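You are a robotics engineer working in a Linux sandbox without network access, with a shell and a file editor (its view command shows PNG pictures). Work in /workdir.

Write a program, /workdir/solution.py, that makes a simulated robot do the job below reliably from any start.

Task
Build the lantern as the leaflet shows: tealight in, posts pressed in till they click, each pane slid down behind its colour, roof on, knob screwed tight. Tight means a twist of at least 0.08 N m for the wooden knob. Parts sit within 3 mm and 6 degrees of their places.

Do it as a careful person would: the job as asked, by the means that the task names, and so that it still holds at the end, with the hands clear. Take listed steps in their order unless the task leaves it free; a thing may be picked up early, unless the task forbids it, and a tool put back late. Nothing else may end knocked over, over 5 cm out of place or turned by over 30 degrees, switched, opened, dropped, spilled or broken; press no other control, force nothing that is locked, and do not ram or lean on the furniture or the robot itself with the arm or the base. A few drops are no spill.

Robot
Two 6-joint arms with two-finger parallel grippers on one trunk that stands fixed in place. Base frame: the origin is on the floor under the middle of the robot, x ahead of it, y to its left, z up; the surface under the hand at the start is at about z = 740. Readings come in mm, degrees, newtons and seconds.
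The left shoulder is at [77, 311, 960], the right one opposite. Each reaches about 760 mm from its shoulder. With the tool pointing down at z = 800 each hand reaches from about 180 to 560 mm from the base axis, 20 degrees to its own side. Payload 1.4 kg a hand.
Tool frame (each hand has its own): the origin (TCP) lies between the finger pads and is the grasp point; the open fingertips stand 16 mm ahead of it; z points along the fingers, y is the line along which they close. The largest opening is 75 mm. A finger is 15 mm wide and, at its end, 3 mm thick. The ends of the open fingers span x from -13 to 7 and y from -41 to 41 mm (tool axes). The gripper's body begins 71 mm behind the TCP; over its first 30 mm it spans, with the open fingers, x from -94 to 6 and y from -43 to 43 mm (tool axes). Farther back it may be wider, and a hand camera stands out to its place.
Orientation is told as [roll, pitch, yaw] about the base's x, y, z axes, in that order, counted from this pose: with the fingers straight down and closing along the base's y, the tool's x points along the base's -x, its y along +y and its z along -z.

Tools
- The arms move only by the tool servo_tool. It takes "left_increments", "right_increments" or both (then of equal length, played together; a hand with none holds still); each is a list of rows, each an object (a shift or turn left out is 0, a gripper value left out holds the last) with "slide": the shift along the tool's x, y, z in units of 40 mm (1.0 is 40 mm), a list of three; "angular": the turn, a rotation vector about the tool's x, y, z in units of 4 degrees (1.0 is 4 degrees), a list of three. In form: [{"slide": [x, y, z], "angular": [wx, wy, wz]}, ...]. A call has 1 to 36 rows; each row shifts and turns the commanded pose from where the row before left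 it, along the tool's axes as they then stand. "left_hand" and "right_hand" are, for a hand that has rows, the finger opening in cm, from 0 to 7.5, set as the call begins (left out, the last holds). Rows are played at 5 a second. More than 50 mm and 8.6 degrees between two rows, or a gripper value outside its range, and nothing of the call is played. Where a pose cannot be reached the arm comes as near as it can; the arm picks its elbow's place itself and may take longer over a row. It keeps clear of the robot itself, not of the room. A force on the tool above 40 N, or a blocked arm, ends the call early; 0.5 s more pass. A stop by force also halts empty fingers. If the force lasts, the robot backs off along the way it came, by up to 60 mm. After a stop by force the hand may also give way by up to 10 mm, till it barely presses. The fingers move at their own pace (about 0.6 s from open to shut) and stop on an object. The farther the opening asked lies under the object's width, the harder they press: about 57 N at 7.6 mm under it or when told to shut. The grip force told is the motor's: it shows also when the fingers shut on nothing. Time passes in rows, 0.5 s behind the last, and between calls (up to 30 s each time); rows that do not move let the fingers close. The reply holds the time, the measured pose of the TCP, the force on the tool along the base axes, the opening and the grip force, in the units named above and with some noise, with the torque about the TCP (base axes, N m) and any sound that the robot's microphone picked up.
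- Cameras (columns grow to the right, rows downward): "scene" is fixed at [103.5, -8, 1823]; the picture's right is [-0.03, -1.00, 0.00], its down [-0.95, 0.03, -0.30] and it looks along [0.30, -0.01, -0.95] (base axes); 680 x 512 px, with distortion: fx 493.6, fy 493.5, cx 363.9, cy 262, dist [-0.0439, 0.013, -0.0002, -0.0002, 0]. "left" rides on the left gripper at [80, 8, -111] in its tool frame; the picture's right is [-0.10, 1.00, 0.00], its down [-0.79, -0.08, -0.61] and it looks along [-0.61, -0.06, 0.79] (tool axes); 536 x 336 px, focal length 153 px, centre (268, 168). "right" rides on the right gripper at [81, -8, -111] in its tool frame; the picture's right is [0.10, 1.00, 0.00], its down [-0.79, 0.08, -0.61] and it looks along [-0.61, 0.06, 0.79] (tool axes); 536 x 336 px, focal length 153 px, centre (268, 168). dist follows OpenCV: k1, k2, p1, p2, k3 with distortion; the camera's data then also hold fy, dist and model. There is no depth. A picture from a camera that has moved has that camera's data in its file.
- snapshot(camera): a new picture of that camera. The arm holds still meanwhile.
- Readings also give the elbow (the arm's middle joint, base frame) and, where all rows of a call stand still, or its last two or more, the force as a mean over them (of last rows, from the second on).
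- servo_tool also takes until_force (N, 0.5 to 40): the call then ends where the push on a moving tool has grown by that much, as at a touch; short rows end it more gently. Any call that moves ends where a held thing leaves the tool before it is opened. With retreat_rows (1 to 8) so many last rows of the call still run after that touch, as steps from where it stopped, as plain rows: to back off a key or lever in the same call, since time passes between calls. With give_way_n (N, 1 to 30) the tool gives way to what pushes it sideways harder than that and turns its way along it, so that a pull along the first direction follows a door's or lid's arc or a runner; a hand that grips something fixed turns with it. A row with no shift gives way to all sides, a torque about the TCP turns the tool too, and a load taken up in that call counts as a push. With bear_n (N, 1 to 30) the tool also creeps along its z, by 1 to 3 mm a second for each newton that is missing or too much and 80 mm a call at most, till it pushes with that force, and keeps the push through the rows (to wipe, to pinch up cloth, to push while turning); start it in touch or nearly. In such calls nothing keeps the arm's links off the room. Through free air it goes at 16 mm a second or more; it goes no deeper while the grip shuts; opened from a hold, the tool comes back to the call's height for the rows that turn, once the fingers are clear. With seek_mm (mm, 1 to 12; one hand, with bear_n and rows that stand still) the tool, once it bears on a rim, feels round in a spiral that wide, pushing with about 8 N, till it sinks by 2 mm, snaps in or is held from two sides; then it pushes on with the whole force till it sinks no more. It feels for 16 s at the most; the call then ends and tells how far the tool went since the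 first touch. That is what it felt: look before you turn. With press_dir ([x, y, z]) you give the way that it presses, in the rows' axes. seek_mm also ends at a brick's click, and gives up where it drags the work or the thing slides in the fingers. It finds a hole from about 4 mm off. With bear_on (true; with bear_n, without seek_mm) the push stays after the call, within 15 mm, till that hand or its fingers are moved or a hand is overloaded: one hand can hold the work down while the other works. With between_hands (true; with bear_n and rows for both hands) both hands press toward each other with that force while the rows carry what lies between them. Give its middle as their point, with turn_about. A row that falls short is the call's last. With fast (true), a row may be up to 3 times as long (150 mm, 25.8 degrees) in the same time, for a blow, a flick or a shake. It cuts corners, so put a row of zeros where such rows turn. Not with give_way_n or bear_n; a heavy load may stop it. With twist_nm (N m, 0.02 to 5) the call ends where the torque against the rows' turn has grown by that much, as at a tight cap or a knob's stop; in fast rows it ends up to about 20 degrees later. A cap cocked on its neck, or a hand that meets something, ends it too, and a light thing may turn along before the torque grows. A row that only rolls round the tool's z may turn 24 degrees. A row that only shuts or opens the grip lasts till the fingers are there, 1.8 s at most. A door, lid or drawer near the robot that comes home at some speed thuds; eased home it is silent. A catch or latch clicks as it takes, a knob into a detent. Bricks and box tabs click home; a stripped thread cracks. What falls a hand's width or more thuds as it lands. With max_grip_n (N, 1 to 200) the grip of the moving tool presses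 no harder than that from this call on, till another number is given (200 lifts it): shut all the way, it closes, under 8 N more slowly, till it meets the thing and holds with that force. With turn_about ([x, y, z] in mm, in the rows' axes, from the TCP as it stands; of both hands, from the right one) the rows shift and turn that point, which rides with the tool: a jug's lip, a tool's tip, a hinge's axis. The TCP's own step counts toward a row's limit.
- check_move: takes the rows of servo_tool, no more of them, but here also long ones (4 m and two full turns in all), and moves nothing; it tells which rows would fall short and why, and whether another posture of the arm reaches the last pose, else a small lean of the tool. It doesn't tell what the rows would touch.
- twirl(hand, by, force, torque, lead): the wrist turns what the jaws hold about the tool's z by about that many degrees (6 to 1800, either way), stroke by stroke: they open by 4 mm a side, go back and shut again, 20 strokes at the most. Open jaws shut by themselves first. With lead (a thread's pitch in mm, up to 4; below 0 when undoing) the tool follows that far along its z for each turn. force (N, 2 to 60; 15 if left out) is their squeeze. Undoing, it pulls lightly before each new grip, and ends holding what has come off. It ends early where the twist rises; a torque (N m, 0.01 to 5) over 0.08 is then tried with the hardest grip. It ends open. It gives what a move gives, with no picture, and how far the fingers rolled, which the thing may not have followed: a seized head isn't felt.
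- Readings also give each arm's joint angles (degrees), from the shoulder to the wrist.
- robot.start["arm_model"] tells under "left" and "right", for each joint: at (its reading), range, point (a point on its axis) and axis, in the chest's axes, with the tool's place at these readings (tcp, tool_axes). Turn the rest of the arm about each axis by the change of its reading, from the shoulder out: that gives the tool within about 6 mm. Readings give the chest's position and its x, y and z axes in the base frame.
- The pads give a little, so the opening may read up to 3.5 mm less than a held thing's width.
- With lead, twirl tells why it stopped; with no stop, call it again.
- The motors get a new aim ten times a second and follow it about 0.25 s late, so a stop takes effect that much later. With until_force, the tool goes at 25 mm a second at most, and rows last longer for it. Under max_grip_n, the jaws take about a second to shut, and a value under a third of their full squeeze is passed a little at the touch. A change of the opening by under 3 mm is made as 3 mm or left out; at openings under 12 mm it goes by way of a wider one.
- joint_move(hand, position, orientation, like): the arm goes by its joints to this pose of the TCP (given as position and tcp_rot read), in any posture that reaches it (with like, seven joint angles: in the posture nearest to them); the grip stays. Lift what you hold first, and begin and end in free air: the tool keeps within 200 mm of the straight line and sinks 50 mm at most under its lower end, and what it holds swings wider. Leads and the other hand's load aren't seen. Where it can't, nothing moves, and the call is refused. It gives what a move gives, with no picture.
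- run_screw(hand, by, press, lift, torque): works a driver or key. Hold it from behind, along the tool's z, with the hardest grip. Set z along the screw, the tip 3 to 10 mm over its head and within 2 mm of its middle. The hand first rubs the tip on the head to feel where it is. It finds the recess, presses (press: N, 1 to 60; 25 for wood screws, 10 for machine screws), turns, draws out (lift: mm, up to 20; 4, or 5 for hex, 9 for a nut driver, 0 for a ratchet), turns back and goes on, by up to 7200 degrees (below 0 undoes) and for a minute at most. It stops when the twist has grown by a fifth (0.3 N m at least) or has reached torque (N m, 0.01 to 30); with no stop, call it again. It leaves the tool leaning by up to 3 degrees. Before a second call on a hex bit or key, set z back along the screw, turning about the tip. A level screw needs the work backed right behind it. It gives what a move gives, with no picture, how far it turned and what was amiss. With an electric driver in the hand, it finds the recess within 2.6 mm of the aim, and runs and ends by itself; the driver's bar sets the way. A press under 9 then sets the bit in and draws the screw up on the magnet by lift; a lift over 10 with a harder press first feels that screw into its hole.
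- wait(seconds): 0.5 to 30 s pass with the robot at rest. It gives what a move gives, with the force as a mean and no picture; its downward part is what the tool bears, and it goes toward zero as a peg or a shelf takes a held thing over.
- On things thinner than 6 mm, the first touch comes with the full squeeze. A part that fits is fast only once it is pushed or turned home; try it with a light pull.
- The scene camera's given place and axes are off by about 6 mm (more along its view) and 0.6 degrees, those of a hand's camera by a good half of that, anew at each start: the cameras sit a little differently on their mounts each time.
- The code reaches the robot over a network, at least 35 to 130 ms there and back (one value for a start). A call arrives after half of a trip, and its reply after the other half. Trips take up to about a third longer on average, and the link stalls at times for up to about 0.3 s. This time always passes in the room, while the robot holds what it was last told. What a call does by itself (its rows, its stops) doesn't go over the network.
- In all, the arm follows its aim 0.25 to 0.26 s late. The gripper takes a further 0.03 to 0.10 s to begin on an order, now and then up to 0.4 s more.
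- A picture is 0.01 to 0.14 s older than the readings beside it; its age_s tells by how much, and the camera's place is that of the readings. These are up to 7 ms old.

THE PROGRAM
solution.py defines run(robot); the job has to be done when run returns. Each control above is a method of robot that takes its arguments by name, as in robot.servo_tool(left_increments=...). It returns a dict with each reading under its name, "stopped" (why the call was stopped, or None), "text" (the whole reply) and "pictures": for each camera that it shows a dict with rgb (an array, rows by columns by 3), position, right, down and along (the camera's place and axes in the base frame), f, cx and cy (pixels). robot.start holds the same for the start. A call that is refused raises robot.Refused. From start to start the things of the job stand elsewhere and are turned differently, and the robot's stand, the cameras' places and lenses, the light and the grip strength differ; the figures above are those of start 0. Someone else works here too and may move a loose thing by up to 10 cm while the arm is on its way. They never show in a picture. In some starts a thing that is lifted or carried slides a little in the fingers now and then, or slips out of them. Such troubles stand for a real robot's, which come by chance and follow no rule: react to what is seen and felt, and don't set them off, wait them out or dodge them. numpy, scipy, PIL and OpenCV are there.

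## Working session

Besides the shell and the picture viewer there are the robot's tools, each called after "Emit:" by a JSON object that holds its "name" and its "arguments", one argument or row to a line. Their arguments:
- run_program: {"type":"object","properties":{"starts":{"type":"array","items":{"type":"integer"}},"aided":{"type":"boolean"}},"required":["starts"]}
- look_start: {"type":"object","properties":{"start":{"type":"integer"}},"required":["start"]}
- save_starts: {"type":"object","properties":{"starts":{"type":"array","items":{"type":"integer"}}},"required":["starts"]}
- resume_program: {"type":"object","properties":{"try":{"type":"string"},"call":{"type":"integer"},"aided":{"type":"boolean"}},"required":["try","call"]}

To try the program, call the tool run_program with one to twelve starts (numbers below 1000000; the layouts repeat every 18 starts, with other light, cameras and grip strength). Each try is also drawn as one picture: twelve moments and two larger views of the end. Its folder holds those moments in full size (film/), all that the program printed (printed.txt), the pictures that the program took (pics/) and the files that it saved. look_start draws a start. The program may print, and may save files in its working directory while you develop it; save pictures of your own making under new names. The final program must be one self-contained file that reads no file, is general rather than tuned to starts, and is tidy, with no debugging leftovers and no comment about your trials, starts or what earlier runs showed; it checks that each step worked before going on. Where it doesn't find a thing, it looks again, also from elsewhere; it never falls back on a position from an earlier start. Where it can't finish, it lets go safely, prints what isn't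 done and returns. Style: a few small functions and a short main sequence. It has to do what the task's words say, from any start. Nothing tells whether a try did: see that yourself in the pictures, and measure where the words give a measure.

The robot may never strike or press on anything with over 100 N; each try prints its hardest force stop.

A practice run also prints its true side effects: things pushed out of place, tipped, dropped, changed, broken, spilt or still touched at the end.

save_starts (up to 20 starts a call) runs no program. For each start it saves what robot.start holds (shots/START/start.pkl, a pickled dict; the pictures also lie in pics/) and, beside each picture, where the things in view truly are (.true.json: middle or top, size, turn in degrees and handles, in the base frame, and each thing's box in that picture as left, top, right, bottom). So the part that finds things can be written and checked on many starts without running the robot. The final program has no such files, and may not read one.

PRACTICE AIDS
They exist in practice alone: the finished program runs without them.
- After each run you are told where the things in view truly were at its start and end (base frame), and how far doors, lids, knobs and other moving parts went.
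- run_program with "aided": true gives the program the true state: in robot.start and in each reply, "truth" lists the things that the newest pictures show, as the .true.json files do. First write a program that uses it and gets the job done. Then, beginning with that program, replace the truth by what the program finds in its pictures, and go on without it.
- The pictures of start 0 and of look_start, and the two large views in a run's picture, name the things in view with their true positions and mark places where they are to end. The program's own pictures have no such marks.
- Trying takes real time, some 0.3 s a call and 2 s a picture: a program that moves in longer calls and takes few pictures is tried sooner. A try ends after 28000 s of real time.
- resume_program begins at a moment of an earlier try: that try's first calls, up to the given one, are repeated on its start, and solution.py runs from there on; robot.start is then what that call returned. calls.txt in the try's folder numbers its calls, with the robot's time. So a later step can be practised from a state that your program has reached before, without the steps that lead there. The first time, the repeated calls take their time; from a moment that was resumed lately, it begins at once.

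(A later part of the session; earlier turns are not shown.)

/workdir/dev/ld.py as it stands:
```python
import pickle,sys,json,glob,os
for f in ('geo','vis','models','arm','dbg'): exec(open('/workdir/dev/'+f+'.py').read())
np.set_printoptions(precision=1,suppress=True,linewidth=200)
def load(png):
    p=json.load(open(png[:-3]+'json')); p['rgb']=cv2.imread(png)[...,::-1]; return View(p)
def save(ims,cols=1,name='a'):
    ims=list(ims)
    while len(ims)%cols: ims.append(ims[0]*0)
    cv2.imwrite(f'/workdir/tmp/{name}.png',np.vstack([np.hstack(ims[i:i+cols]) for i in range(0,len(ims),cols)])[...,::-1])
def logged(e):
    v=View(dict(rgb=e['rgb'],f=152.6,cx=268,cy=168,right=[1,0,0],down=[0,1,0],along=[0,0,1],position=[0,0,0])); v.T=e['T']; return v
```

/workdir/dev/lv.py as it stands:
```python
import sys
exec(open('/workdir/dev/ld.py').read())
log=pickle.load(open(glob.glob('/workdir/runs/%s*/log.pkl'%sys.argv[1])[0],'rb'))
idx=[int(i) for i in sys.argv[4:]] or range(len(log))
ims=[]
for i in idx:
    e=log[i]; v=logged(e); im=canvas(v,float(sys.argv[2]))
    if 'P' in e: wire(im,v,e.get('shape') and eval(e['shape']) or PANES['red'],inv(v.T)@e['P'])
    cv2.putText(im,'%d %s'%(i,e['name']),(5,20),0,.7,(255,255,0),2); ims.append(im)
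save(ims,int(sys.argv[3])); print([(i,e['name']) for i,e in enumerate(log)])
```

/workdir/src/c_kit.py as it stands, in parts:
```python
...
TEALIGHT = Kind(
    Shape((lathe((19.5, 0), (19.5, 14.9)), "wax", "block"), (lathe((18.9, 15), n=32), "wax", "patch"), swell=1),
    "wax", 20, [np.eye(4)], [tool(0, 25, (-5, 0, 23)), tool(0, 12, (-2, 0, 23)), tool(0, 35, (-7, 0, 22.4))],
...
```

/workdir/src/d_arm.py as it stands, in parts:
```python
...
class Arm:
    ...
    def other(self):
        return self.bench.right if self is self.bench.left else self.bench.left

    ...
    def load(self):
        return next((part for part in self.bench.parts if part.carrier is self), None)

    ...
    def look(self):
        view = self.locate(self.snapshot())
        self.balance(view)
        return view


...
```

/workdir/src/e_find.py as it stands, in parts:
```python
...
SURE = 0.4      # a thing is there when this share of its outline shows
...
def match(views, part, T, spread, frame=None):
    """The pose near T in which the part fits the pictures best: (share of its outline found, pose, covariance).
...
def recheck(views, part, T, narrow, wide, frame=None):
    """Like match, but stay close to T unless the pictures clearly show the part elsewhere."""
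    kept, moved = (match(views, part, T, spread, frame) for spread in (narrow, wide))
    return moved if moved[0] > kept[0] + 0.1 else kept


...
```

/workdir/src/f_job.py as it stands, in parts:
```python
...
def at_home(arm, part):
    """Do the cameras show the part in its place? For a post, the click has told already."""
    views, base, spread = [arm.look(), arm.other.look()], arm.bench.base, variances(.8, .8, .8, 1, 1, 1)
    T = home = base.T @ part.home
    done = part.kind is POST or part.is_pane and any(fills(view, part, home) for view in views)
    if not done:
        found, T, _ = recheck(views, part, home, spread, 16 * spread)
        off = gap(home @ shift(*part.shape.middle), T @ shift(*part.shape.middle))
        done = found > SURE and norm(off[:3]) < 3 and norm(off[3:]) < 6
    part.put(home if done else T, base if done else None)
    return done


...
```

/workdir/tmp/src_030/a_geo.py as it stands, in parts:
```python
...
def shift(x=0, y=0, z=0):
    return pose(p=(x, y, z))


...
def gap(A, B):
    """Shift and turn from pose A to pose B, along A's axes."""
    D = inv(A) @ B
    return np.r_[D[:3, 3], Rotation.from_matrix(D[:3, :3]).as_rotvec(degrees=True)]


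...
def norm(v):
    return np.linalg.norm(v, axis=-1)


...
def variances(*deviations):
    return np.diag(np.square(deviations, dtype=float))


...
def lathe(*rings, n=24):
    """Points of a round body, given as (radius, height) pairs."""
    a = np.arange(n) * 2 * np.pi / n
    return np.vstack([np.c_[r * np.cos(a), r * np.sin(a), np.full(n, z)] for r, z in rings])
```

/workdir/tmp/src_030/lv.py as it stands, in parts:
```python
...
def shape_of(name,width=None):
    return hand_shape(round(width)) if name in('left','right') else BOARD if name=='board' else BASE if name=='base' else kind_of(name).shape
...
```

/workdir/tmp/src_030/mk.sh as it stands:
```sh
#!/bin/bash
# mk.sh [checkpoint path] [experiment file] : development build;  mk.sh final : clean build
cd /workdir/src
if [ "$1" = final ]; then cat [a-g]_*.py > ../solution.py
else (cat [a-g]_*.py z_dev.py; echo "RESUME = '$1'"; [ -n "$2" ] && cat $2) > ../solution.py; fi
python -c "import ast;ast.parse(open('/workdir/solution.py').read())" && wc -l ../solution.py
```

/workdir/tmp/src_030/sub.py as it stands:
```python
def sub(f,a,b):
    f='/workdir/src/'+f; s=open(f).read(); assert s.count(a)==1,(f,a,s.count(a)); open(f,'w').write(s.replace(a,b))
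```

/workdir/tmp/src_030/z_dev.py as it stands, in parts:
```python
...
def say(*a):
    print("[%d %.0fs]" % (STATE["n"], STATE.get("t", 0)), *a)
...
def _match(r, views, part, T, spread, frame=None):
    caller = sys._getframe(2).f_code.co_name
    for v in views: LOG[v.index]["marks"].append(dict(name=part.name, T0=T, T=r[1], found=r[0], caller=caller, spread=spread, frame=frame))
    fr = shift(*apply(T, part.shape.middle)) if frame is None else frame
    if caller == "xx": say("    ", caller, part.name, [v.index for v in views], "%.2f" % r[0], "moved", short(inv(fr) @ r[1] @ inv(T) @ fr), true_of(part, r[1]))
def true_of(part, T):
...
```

Emit:
{"name": "run_program", "arguments": {
  "starts": [27,19,21,22],
  "aided": true
}}

```text
start 27: the program ran to its end; ended at 118 s after 99 calls; force stops 0; side effects: none; picture: runs/033_start27/film.png
truly, at the start (base frame, mm): beeswax tealight middle [490.0, -386.0, 756.0], turned 2.0 degrees; red glass pane middle [392.0, -315.0, 798.0], turned -90.0 degrees; blue glass pane middle [492.0, -200.0, 798.0], turned -90.0 degrees; yellow glass pane middle [392.0, -205.0, 798.0], turned -90.0 degrees; green glass pane middle [492.0, -310.0, 798.0], turned -90.0 degrees; lantern roof middle [395.0, 191.0, 777.0], turned -127.0 degrees; grooved lantern post middle [503.0, 275.0, 807.0], turned -90.0 degrees; grooved lantern post middle [503.0, 215.0, 807.0], turned -90.0 degrees; grooved lantern post middle [503.0, 155.0, 807.0], turned -90.0 degrees; grooved lantern post middle [503.0, 95.0, 807.0], turned -90.0 degrees; wooden knob middle [452.0, 302.0, 762.0], turned -19.0 degrees; purple moon cloth middle [368.0, 555.0, 763.0], its own corners [[300.0, 593.0, 740.0], [287.0, 482.0,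 741.0], [507.0, 464.0, 740.0], [426.0, 664.0, 740.0]], 38% lying open
truly, at the end (base frame, mm): beeswax tealight middle [434.0, -40.0, 771.0], turned -58.0 degrees; red glass pane middle [392.0, -315.0, 798.0], turned -90.0 degrees; blue glass pane middle [492.0, -200.0, 798.0], turned -90.0 degrees; yellow glass pane middle [392.0, -205.0, 798.0], turned -90.0 degrees; green glass pane middle [493.0, -310.0, 798.0], turned -90.0 degrees; lantern roof middle [395.0, 191.0, 777.0], turned -127.0 degrees; grooved lantern post middle [503.0, 275.0, 807.0], turned -90.0 degrees; grooved lantern post middle [503.0, 215.0, 807.0], turned -90.0 degrees; grooved lantern post middle [503.0, 155.0, 807.0], turned -90.0 degrees; grooved lantern post middle [479.0, -84.0, 814.0], turned 180.0 degrees; wooden knob middle [452.0, 302.0, 762.0], turned -19.0 degrees; slate lantern base middle [435.0, -40.0, 759.0], turned -90.0 degrees; lantern board middle [435.0, -40.0, 752.0], turned -90.0 degrees; lantern leaflet middle [670.0, 4.0, 873.0], turned -91.0 degrees
.1]
[99 118s]     swing r [ -69.4 -189.7  200.1] yaw 65 lean 56 lag [0.6 0.2 0.1]
Traceback (most recent call last):
  File "solution.py", line 1333, in run
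    _run(robot)
    ~~~~^^^^^^^
  File "solution.py", line 1210, in run
    build(bench)
    ~~~~~^^^^^^^
  File "solution.py", line 1194, in build
    insist(arm, parts.pop(0))
    ~~~~~~^^^^^^^^^^^^^^^^^^^
  File "solution.py", line 1247, in g
    if before: before(*a, **k)
               ~~~~~~^^^^^^^^^
  File "solution.py", line 1342, in _early
    if arm.bench.parts.index(part) > 1: raise RuntimeError("enough")
                                        ^^^^^^^^^^^^^^^^^^^^^^^^^^^^
RuntimeError: enough

[99 118s] END cpu 15 wall 255

start 19: the program ran to its end; ended at 135 s after 115 calls; force stops 0; side effects: none; picture: runs/033_start19/film.png
truly, at the start (base frame, mm): beeswax tealight middle [540.0, -383.0, 756.0], turned -108.0 degrees; red glass pane middle [442.0, -265.0, 798.0], turned -90.0 degrees; blue glass pane middle [542.0, -150.0, 798.0], turned -90.0 degrees; yellow glass pane middle [442.0, -155.0, 798.0], turned -90.0 degrees; green glass pane middle [542.0, -260.0, 798.0], turned -90.0 degrees; lantern roof middle [449.0, 230.0, 777.0], turned -82.0 degrees; grooved lantern post middle [553.0, 325.0, 807.0], turned -90.0 degrees; grooved lantern post middle [553.0, 265.0, 807.0], turned -90.0 degrees; grooved lantern post middle [553.0, 205.0, 807.0], turned -90.0 degrees; grooved lantern post middle [553.0, 145.0, 807.0], turned -90.0 degrees; wooden knob middle [496.0, 403.0, 762.0], turned 90.0 degrees; purple moon cloth middle [418.0, 605.0, 763.0], its own corners [[350.0, 643.0, 740.0], [337.0, 532.0, 741.0], [557.0, 514.0, 740.0], [476.0, 714.0, 740.0]], 38% lying open
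truly, at the end (base frame, mm): beeswax tealight middle [484.0, 10.0, 771.0], turned -167.0 degrees; red glass pane middle [442.0, -265.0, 798.0], turned -90.0 degrees; blue glass pane middle [542.0, -150.0, 798.0], turned -90.0 degrees; yellow glass pane middle [442.0, -155.0, 798.0], turned -90.0 degrees; green glass pane middle [542.0, -260.0, 798.0], turned -90.0 degrees; lantern roof middle [449.0, 230.0, 777.0], turned -82.0 degrees; grooved lantern post middle [553.0, 325.0, 807.0], turned -90.0 degrees; grooved lantern post middle [553.0, 265.0, 807.0], turned -90.0 degrees; grooved lantern post middle [553.0, 205.0, 807.0], turned -90.0 degrees; grooved lantern post middle [529.0, -34.0, 814.0], turned -90.0 degrees; wooden knob middle [496.0, 403.0, 762.0], turned 90.0 degrees; slate lantern base middle [485.0, 10.0, 759.0], turned -90.0 degrees; lantern board middle [485.0, 10.0, 752.0], turned -90.0 degrees; lantern leaflet middle [711.0, 23.0, 873.0], turned -91.0 degrees
s]     look r 35 0.73 jump [ 0.1  0.  -0.1  0.  -0.  -0. ] base [-0.2 -0.2  0.1]
Traceback (most recent call last):
  File "solution.py", line 1333, in run
    _run(robot)
    ~~~~^^^^^^^
  File "solution.py", line 1210, in run
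    build(bench)
    ~~~~~^^^^^^^
  File "solution.py", line 1194, in build
    insist(arm, parts.pop(0))
    ~~~~~~^^^^^^^^^^^^^^^^^^^
  File "solution.py", line 1247, in g
    if before: before(*a, **k)
               ~~~~~~^^^^^^^^^
  File "solution.py", line 1342, in _early
    if arm.bench.parts.index(part) > 1: raise RuntimeError("enough")
                                        ^^^^^^^^^^^^^^^^^^^^^^^^^^^^
RuntimeError: enough

[115 135s] END cpu 15 wall 320

start 21: the program ran to its end; ended at 109 s after 98 calls; force stops 0; side effects: none; picture: runs/033_start21/film.png
truly, at the start (base frame, mm): beeswax tealight middle [511.0, -470.0, 747.0], turned -77.0 degrees; red glass pane middle [442.0, -265.0, 798.0], turned -90.0 degrees; blue glass pane middle [542.0, -150.0, 798.0], turned -90.0 degrees; yellow glass pane middle [442.0, -155.0, 798.0], turned -90.0 degrees; green glass pane middle [542.0, -260.0, 798.0], turned -90.0 degrees; lantern roof middle [449.0, 230.0, 777.0], turned -82.0 degrees; grooved lantern post middle [553.0, 325.0, 807.0], turned -90.0 degrees; grooved lantern post middle [553.0, 265.0, 807.0], turned -90.0 degrees; grooved lantern post middle [553.0, 205.0, 807.0], turned -90.0 degrees; grooved lantern post middle [553.0, 145.0, 807.0], turned -90.0 degrees; wooden knob middle [461.0, 455.0, 753.0], turned -53.0 degrees; purple moon cloth middle [418.0, 605.0, 763.0], its own corners [[350.0, 643.0, 740.0], [337.0, 532.0, 741.0], [557.0, 514.0, 740.0], [476.0, 714.0, 740.0]], 38% lying open
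truly, at the end (base frame, mm): beeswax tealight middle [486.0, 10.0, 771.0], turned -96.0 degrees; red glass pane middle [442.0, -265.0, 798.0], turned -90.0 degrees; blue glass pane middle [542.0, -150.0, 798.0], turned -90.0 degrees; yellow glass pane middle [442.0, -155.0, 798.0], turned -90.0 degrees; green glass pane middle [542.0, -260.0, 798.0], turned -90.0 degrees; lantern roof middle [449.0, 230.0, 777.0], turned -82.0 degrees; grooved lantern post middle [553.0, 325.0, 807.0], turned -90.0 degrees; grooved lantern post middle [553.0, 265.0, 807.0], turned -90.0 degrees; grooved lantern post middle [553.0, 205.0, 807.0], turned -90.0 degrees; grooved lantern post middle [529.0, -34.0, 814.0], turned -90.0 degrees; wooden knob middle [461.0, 455.0, 753.0], turned -53.0 degrees; slate lantern base middle [485.0, 10.0, 759.0], turned -90.0 degrees; lantern board middle [485.0, 10.0, 752.0], turned -90.0 degrees; lantern leaflet middle [717.0, 10.0, 873.0], turned -91.0 degrees
8s]     look r 31 0.78 jump [-0.   0.2 -0.   0.1  0.  -0. ] base [ 0.1 -0.2  0.2]
Traceback (most recent call last):
  File "solution.py", line 1333, in run
    _run(robot)
    ~~~~^^^^^^^
  File "solution.py", line 1210, in run
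    build(bench)
    ~~~~~^^^^^^^
  File "solution.py", line 1194, in build
    insist(arm, parts.pop(0))
    ~~~~~~^^^^^^^^^^^^^^^^^^^
  File "solution.py", line 1247, in g
    if before: before(*a, **k)
               ~~~~~~^^^^^^^^^
  File "solution.py", line 1342, in _early
    if arm.bench.parts.index(part) > 1: raise RuntimeError("enough")
                                        ^^^^^^^^^^^^^^^^^^^^^^^^^^^^
RuntimeError: enough

[98 108s] END cpu 12 wall 235

start 22: the program ran to its end; ended at 112 s after 98 calls; force stops 0; side effects: none; picture: runs/033_start22/film.png
truly, at the start (base frame, mm): beeswax tealight middle [525.0, -355.0, 756.0], turned -90.0 degrees; red glass pane middle [442.0, -265.0, 798.0], turned -90.0 degrees; blue glass pane middle [542.0, -150.0, 798.0], turned -90.0 degrees; yellow glass pane middle [442.0, -155.0, 798.0], turned -90.0 degrees; green glass pane middle [542.0, -260.0, 798.0], turned -90.0 degrees; lantern roof middle [449.0, 230.0, 777.0], turned -82.0 degrees; grooved lantern post middle [553.0, 325.0, 807.0], turned -90.0 degrees; grooved lantern post middle [553.0, 265.0, 807.0], turned -90.0 degrees; grooved lantern post middle [553.0, 205.0, 807.0], turned -90.0 degrees; grooved lantern post middle [553.0, 145.0, 807.0], turned -90.0 degrees; wooden knob middle [493.0, 441.0, 753.0], turned 166.0 degrees; purple moon cloth middle [418.0, 605.0, 763.0], its own corners [[350.0, 643.0, 740.0], [337.0, 532.0, 741.0], [557.0, 514.0, 740.0], [476.0, 714.0, 740.0]], 38% lying open
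truly, at the end (base frame, mm): beeswax tealight middle [484.0, 10.0, 774.0], turned -150.0 degrees; red glass pane middle [442.0, -265.0, 798.0], turned -90.0 degrees; blue glass pane middle [542.0, -150.0, 798.0], turned -90.0 degrees; yellow glass pane middle [442.0, -155.0, 798.0], turned -90.0 degrees; green glass pane middle [542.0, -260.0, 798.0], turned -90.0 degrees; lantern roof middle [449.0, 230.0, 777.0], turned -82.0 degrees; grooved lantern post middle [553.0, 325.0, 807.0], turned -90.0 degrees; grooved lantern post middle [553.0, 265.0, 807.0], turned -90.0 degrees; grooved lantern post middle [553.0, 205.0, 807.0], turned -90.0 degrees; grooved lantern post middle [529.0, -34.0, 814.0], turned -90.0 degrees; wooden knob middle [493.0, 441.0, 753.0], turned 166.0 degrees; slate lantern base middle [485.0, 10.0, 759.0], turned -90.0 degrees; lantern board middle [485.0, 10.0, 752.0], turned -90.0 degrees; lantern leaflet middle [717.0, 48.0, 873.0], turned -89.0 degrees
2s]     look r 31 0.75 jump [-0.   0.3 -0.1  0.   0.  -0. ] base [-0.2 -0.1  0.1]
Traceback (most recent call last):
  File "solution.py", line 1333, in run
    _run(robot)
    ~~~~^^^^^^^
  File "solution.py", line 1210, in run
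    build(bench)
    ~~~~~^^^^^^^
  File "solution.py", line 1194, in build
    insist(arm, parts.pop(0))
    ~~~~~~^^^^^^^^^^^^^^^^^^^
  File "solution.py", line 1247, in g
    if before: before(*a, **k)
               ~~~~~~^^^^^^^^^
  File "solution.py", line 1342, in _early
    if arm.bench.parts.index(part) > 1: raise RuntimeError("enough")
                                        ^^^^^^^^^^^^^^^^^^^^^^^^^^^^
RuntimeError: enough

[98 112s] END cpu 13 wall 238
```

```bash
cd /workdir; for s in 22 19 27 21; do echo == $s; sed -n '/===== tealight/,/===== post 1/p' runs/033_start$s/printed.txt | grep -v " look \|swing\|spot\|fingers\|settled" | cut -c1-170 | sed 's/  */ /g' | head -24; done
```

```text
== 22
[21 27s] ===== tealight 0
[26 33s] plan tealight 4.3 yaw 81 lean 24 -> yaw 20 lean 25 cpu 5
[29 40s] confirm tealight [12] 0.69 (0.59 0.69) moved [ 1.2 1. -0.1 1.9 -0.3 0.2] | est [ 41.2 -363.9 -12.5] true [ 40. -365. -13.] tilt 0
[31 41s] confirm tealight [13] 0.88 (0.88 0.86) moved [-1.2 0.2 -0.7 -0.3 0.3 0. ] | est [ 40. -363.8 -13.2] true [ 40. -365. -13.] tilt 0
[33 42s] confirm tealight [14] 0.85 (0.85 0.85) moved [-0. 0.4 -0.3 -0.3 0.2 0.2] | est [ 40. -363.4 -13.5] true [ 40. -365. -13.] tilt 0
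[39 50s] watch tealight [15] 0.77 (0.77 0.80) moved [-1.5 0.3 -1.2 -0. 0. -0. ] | est [ 38.7 -362.6 21.1] true [ 38. -365. 22.] tilt 0
[44 57s] watch tealight [16, 17] 0.65 (0.65 0.62) moved [-0.3 0. -0.2 -0. 0.2 0. ] | est [-0. 1.8 37.1] true [-2. 0. 38.] tilt 2
[47 59s] watch tealight [18, 19] 0.66 (0.66 0.66) moved [-0.3 0.1 -0.2 0. 0. -0. ] | est [-0.1 1.5 16.9] true [-2. 0. 18.] tilt 1
[51 63s] sink [-0.6 -0.3 9.5] [-0. 0.2 -0.1] lag [-2. 1. 2.1] limit 6.7 F [-0.7 -1.1 0.3]
[52 64s] sink [-0.2 -1. 6.3] [-0. 0.2 -0.2] lag [-2.1 0.2 2.4] limit 6.7 F [-1.6 -1.7 0.7]
[53 65s] sink [1.4 1. 2.2] [ 0.1 -0.5 -0.2] lag [-0.9 1.6 1.8] limit 6.7 F [0.8 0.1 2.7]
[54 66s] sink [1.8 0.3 1.6] [ 0.2 -0.3 -0.2] lag [0.4 1.5 4.7] limit 6.7 F [-5.9 -4.1 6.2]
[55 68s] sink [1.5 0.5 0.6] [ 0.2 -0.3 -0.1] lag [1.3 1.8 7.2] limit 6.7 F [ 1.2 1.9 12.1]
[60 72s] at_home tealight [20, 21] 0.76 (0.76 0.84) moved [ 1.2 0.6 1.1 -1.1 1.5 0. ] | est [1. 1. 3.6] true [-1. 0. 5.] tilt 7
[61 76s] ===== post 1
== 19
[21 29s] ===== tealight 0
[26 35s] plan tealight 4.3 yaw 60 lean 24 -> yaw 0 lean 25 cpu 5
[28 39s] confirm tealight [12] 0.72 (0.72 0.72) moved [ 1.3 -0.5 -1. -0.5 -0.3 -0.2] | est [ 56.3 -393.6 -13.8] true [ 55. -393. -13.] tilt 0
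[30 40s] confirm tealight [13] 0.70 (0.70 0.74) moved [0.8 0.6 0.6 0.7 0. 0.1] | est [ 57.1 -393. -13.2] true [ 55. -393. -13.] tilt 0
[32 42s] confirm tealight [14] 0.80 (0.64 0.80) moved [ 0.1 1.3 0.1 -1.8 -1.8 -0.2] | est [ 57.2 -391.6 -13.1] true [ 55. -393. -13.] tilt 0
[38 50s] watch tealight [15] 0.84 (0.84 0.84) moved [ 0. 0.1 0. -0. 0. 0. ] | est [ 56.3 -392.5 20.4] true [ 54. -393. 20.] tilt 0
[44 60s] watch tealight [16, 17] 0.65 (0.65 0.68) moved [-0.4 0.1 -0.1 -0. 0.2 0. ] | est [-0.9 -1.6 36.7] true [-3. -2. 37.] tilt 2
[47 63s] watch tealight [18, 19] 0.49 (0.49 0.51) moved [-0.2 -0.1 -0. -0. -0. 0. ] | est [ 0.8 -1.5 16.7] true [-1. -2. 17.] tilt 2
[51 67s] sink [-0.5 0.5 8.5] [-0. 0.1 -0. ] lag [-0.8 -0.7 0.8] limit 6.0 F [ 0.4 -0.9 2. ]
[52 68s] sink [-0.6 0.2 4. ] [-0. 0.2 -0. ] lag [-1.3 -0.6 -0.2] limit 6.0 F [-4.9 -4.8 2.1]
[53 69s] sink [1.5 0.3 1.5] [ 0.2 -0.5 -0.1] lag [ 0.2 -0.3 0.7] limit 6.0 F [2.9 2.2 1.4]
[54 70s] sink [2.1 0.5 0.1] [ 0.2 -0.9 -0.2] lag [1.5 0.1 2.7] limit 6.0 F [3.7 3.6 4.3]
[55 72s] sink [ 1. 0.1 -2.4] [-0.1 -0.2 -0.2] lag [2. 0.1 3.8] limit 6.0 F [-6.8 -5.5 3.1]
[56 73s] sink [ 0.9 0.4 -3.4] [-0.1 -0.2 -0.1] lag [2.5 0.5 6.3] limit 6.0 F [-0.5 -1. 9. ]
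[61 78s] at_home tealight [20, 21] 0.93 (0.93 0.93) moved [-0.5 0.3 -0.1 0.3 -0.4 -0. ] | est [-0.6 0.5 2.3] true [-1. 0. 2.] tilt 0
[62 82s] ===== post 1
== 27
[21 26s] ===== tealight 0
[26 32s] plan tealight 4.4 yaw 61 lean 26 -> yaw 0 lean 25 cpu 5
[30 40s] confirm tealight [12] 0.77 (0.77 0.75) moved [ 0.3 -0.3 -0.2 -0.4 0.8 -0.1] | est [ 55.5 -346. -12.6] true [ 55. -346. -13.] tilt 0
[32 41s] confirm tealight [13] 0.76 (0.61 0.76) moved [ 0.7 -3.5 -0.3 1.9 1.6 -0.5] | est [ 56.2 -349.6 -12.9] true [ 55. -346. -13.] tilt 0
[34 43s] confirm tealight [14] 0.53 (0.53 0.54) moved [ 0.4 -0.3 -0.3 0.1 -0.1 -0.2] | est [ 56.6 -349.9 -13.1] true [ 55. -346. -13.] tilt 0
[39 49s] watch tealight [15] 0.59 (0.59 0.66) moved [-1. 0. -0.6 0.1 0.1 -0. ] | est [ 56.8 -349.2 20.6] true [ 56. -346. 21.] tilt 0
[45 60s] watch tealight [16, 17] 0.51 (0.51 0.52) moved [ 0.7 -0. 0.2 0. 0.3 -0. ] | est [-1.6 -0.3 38.1] true [-3. -1. 38.] tilt 3
[48 62s] watch tealight [18, 19] 0.46 (0.46 0.45) moved [-1.3 0. -0.9 0. 0.3 -0. ] | est [ 1.2 -0.4 16.1] true [ 0. -1. 16.] tilt 2
[51 65s] sink [-1. 0.5 8.3] [-0.1 -0. 0.1] lag [-0.9 0.8 1.8] limit 6.3 F [ 0.5 -0.4 2.2]
[52 66s] sink [ 0.4 -0.3 4.7] [ 0.2 -0.3 -0.1] lag [-0.4 0.3 1.7] limit 6.3 F [-0.3 -0.5 2.2]
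[53 67s] sink [ 0.7 -0.5 2.7] [ 0.1 -0.1 -0.1] lag [ 0.2 -0.1 3.2] limit 6.3 F [-3.8 -4.1 3.8]
[54 68s] sink [0.2 0.2 1.5] [-0.1 0.1 -0.1] lag [0.2 0.3 5.6] limit 6.3 F [-6.4 -4.6 12.9]
[55 69s] sink [-0.1 -0.4 1. ] [-0.1 0.1 0. ] lag [ 0. -0.1 8.6] limit 6.3 F [-2.8 -2.3 16.5]
[60 73s] at_home tealight [20, 21] 0.93 (0.93 0.93) moved [-0.9 0.1 -0.1 0.4 -0.4 0. ] | est [-0.9 0.4 2.4] true [-1. 0. 2.] tilt 0
[61 77s] ===== post 1
== 21
[21 27s] ===== tealight 0
[26 33s] plan tealight 4.3 yaw 40 lean 25 -> yaw 20 lean 25 cpu 5
[28 36s] confirm tealight [12] 0.79 (0.79 0.81) moved [ 1.1 -0.2 -0.2 1.1 0.2 0.2] | est [ 27.1 -481. -21.6] true [ 26. -480. -22.] tilt 0
[30 37s] confirm tealight [13] 0.84 (0.42 0.84) moved [-2.6 -7.7 -0.8 1.6 -0.1 -0.1] | est [ 24.5 -488.7 -22.4] true [ 26. -480. -22.] tilt 0
[32 39s] confirm tealight [14] 0.83 (0.83 0.83) moved [ 0.9 -0.6 -1.6 -0.6 -1.3 -0.6] | est [ 25.4 -489.3 -24. ] true [ 26. -480. -22.] tilt 0
[38 46s] watch tealight [15] 0.71 (0.71 0.76) moved [-0.5 0.1 -0.3 0. 0.3 -0. ] | est [ 25.8 -490.3 9.8] true [ 27. -481. 11.] tilt 0
[43 53s] watch tealight [16, 17] 0.75 (0.75 0.72) moved [-0.7 0. 0.4 -0. 0.5 0. ] | est [-0. 1.6 39.7] true [ 0. 1. 39.] tilt 2
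[46 55s] watch tealight [18, 19] 0.69 (0.69 0.70) moved [-0.2 0.1 -0.1 -0. -0.3 -0. ] | est [-0.8 0.1 17. ] true [-1. -1. 16.] tilt 1
[49 58s] sink [1.1 0.2 8.2] [-0.2 -0.1 -0. ] lag [-0.4 1. 2.1] limit 6.5 F [-5.1 -3.8 1.9]
[50 59s] sink [ 0.5 -0.3 3.3] [ 0.1 -0.2 -0.3] lag [-0.4 0.7 0.8] limit 6.5 F [-5.3 -3.2 0.5]
[51 60s] sink [ 0.2 -0.4 1. ] [-0. -0.2 -0.3] lag [-0.5 0.3 2. ] limit 6.5 F [-0.2 -0.6 1.8]
[52 61s] sink [ 0.3 0.6 -0.2] [-0. -0.2 -0.2] lag [-0.3 1.1 4.3] limit 6.5 F [-7.3 -6.4 5.3]
[53 62s] sink [ 0.5 0.1 -1.2] [ 0. -0.3 -0.3] lag [-0. 1. 6.8] limit 6.5 F [-1.3 -1.8 8.9]
[58 67s] at_home tealight [20, 21] 0.93 (0.93 0.93) moved [ 0.4 0. 0.4 0.3 0. -0. ] | est [0.3 0.5 2.9] true [1. 0. 2.] tilt 0
[59 70s] ===== post 1
```

```bash
cd /workdir; CROP=35 python src/lv.py 033_start22 4 5 12 13 14 15 16 17 18 19 20 21
```

```text
(no output)
```

View /workdir/tmp/a.png

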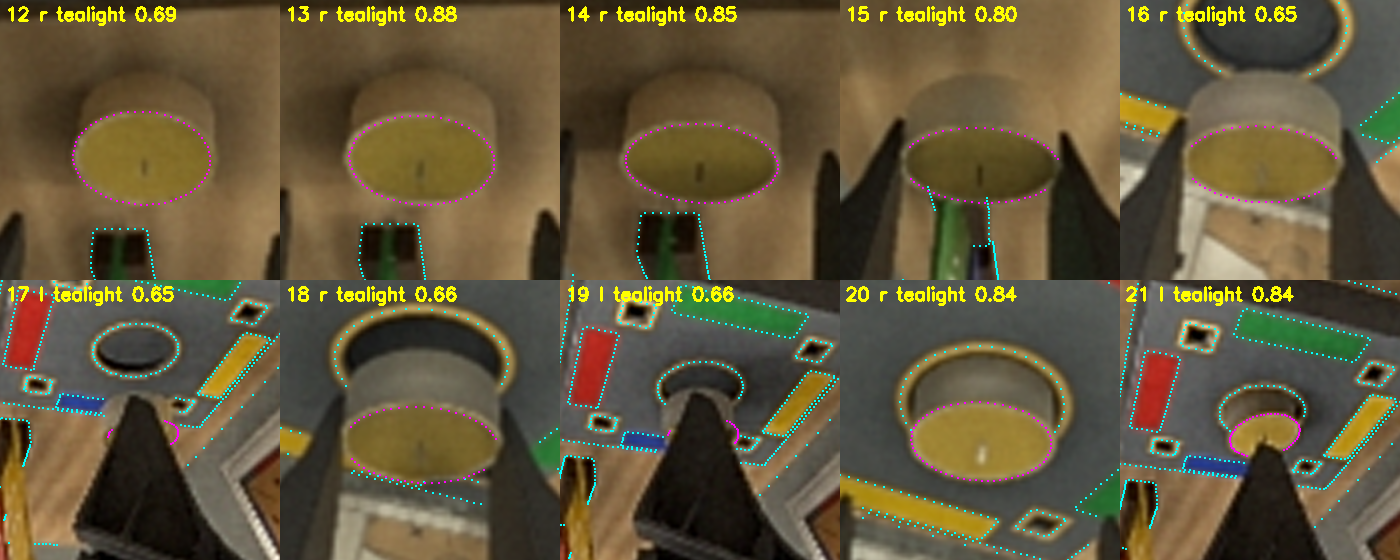

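```bash
cd /workdir; cat > tmp/homes.py <<'EOF'
import sys; runs=sys.argv[1:]; sys.argv=['x']
exec(open('/workdir/src/lv.py').read())
for r in runs:
  for f in sorted(glob.glob('/workdir/runs/%s*/log.pkl'%r)):
    log=pickle.load(open(f,'rb')); out=[]
    for i,e in enumerate(log[:-1]):
        ms=[m for m in e['marks'] if m['caller']=='at_home']
        if ms and log[i+1]['marks'] and log[i+1]['marks'][0]['T0'] is ms[0]['T0']:
            m=ms[-1]; mid=shift(*shape_of(m['name']).middle); d=gap(m['T0']@mid,m['T']@mid)
            out.append('%s %.2f xy %.1f z %.1f tilt %.1f spin %.1f'%(m['name'][:4],m['found'],norm(d[:2]),d[2],norm(d[3:5]),d[5]))
    print(f.split('/')[-2][4:],' | '.join(out))
EOF
python tmp/homes.py 030 032 033
```

```text
start18 
start19 
start21 
start22 
start23 
start25 
start27 
start28 
start25 
start27 
start19 
start21 
start22 
start27 
```

```bash
cd /workdir; sed -i "s/ms=\[m for m in e\['marks'\] if m\['caller'\]=='at_home'\]/ms=[m for m in e['marks'] if m['frame'] is None and e['side']!=log[i+1]['side']]/" tmp/homes.py; python tmp/homes.py 030 032 033
```

```text
start18 teal 0.92 xy 0.3 z 0.1 tilt 0.5 spin 0.0 | roof 0.60 xy 0.4 z 0.3 tilt 0.1 spin 0.3 | knob 0.77 xy 1.3 z 0.2 tilt 0.7 spin 0.2
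start19 teal 0.93 xy 4.2 z 4.0 tilt 11.6 spin -0.1 | teal 0.91 xy 1.3 z -0.5 tilt 0.6 spin -0.1
start21 teal 0.86 xy 0.6 z 0.1 tilt 1.0 spin -0.1 | roof 0.64 xy 0.6 z -0.1 tilt 0.2 spin 0.5 | knob 0.70 xy 2.4 z 0.3 tilt 0.5 spin 0.4
start22 teal 0.93 xy 0.6 z 2.0 tilt 6.0 spin 0.0 | teal 0.93 xy 1.1 z -0.0 tilt 0.5 spin -0.1 | roof 0.62 xy 0.7 z 0.5 tilt 0.3 spin 0.1 | knob 0.75 xy 1.4 z 0.2 tilt 1.1 spin 0.0
start23 teal 0.92 xy 0.4 z 0.1 tilt 0.2 spin -0.2 | yell 0.56 xy 0.3 z 0.1 tilt 0.2 spin -1.2 | roof 0.67 xy 0.6 z 0.5 tilt 1.0 spin 1.0 | knob 0.76 xy 0.8 z 0.1 tilt 0.3 spin 0.4
start25 teal 0.92 xy 2.4 z 3.2 tilt 9.4 spin 0.0 | teal 0.91 xy 0.8 z -0.2 tilt 0.1 spin -0.0
start27 teal 0.93 xy 0.8 z 0.1 tilt 0.1 spin -0.0
start28 teal 0.91 xy 1.0 z 0.3 tilt 0.7 spin -0.0 | blue 0.38 xy 0.4 z -0.4 tilt 0.3 spin 0.3 | blue 0.43 xy 0.5 z -0.8 tilt 0.4 spin 0.0 | roof 0.63 xy 1.0 z 0.3 tilt 0.6 spin 0.5 | knob 0.66 xy 1.7 z 0.3 tilt 0.3 spin 0.1
start25 teal 0.92 xy 0.4 z 0.1 tilt 0.4 spin 0.2 | yell 0.51 xy 2.7 z 1.6 tilt 2.9 spin 4.9 | roof 0.61 xy 1.8 z 0.4 tilt 0.8 spin 0.6 | knob 0.81 xy 2.2 z -0.0 tilt 0.4 spin 0.4
start27 teal 0.90 xy 4.1 z 3.6 tilt 11.0 spin -0.2 | teal 0.90 xy 0.8 z -0.2 tilt 0.7 spin 0.3 | blue 0.47 xy 0.2 z -0.8 tilt 0.4 spin 0.2 | yell 0.61 xy 0.6 z -0.2 tilt 0.5 spin -1.1 | roof 0.65 xy 0.7 z 1.0 tilt 0.4 spin 1.0 | knob 0.72 xy 1.5 z 0.2 tilt 0.5 spin 0.1
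start19 teal 0.93 xy 0.7 z -0.1 tilt 0.8 spin 0.1
start21 teal 0.93 xy 0.7 z 0.2 tilt 0.9 spin -0.1
start22 teal 0.84 xy 0.4 z 2.2 tilt 5.7 spin 0.3
start27 teal 0.93 xy 1.2 z 0.1 tilt 0.8 spin 0.1
```

```bash
cd /workdir/src; cat > /workdir/tmp/ed.py <<'EOF'
exec(open('/workdir/src/sub.py').read())
sub('f_job.py','''    views, base, spread = [arm.look(), arm.other.look()], arm.bench.base, variances(.8, .8, .8, 1, 1, 1)
''','''    views, base = [arm.look(), arm.other.look()], arm.bench.base
''')
sub('f_job.py','''        found, T, _ = recheck(views, part, home, spread, 16 * spread)
        off = gap(home @ shift(*part.shape.middle), T @ shift(*part.shape.middle))
        done = found > SURE and norm(off[:3]) < 3 and norm(off[3:]) < 6
''','''        found, T, _ = match(views, part, home, variances(3, 3, 3, 4, 4, 4))
        off = gap(home @ shift(*part.shape.middle), T @ shift(*part.shape.middle))
        off = np.array([norm(off[:2]) / 3.5, off[2] / 1.6, norm(off[3:5]) / 2.5, off[5] / 5])
        done = found > SURE and np.abs(off).max() < (2 if part.is_pane else 1)
''')
sub('c_kit.py','lathe((19.5, 0), (19.5, 14.9))','lathe((19.5, 0), (19.5, 14.5))')
sub('c_kit.py','lathe((18.9, 15), n=32)','lathe((18.9, 14.6), n=32)')
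sub('z_dev.py','''    caller = sys._getframe(2).f_code.co_name
''','''    caller = sys._getframe(2).f_code.co_name
''')
sub('z_dev.py','''if caller == "xx": say("    ", caller, part.name, [v.index for v in views], "%.2f" % r[0], "moved"''','''if caller == "at_home": say("    ", caller, part.name, [v.index for v in views], "%.2f ()" % r[0], "moved"''')
EOF
python /workdir/tmp/ed.py; ./mk.sh
```

```text
1341 ../solution.py
```

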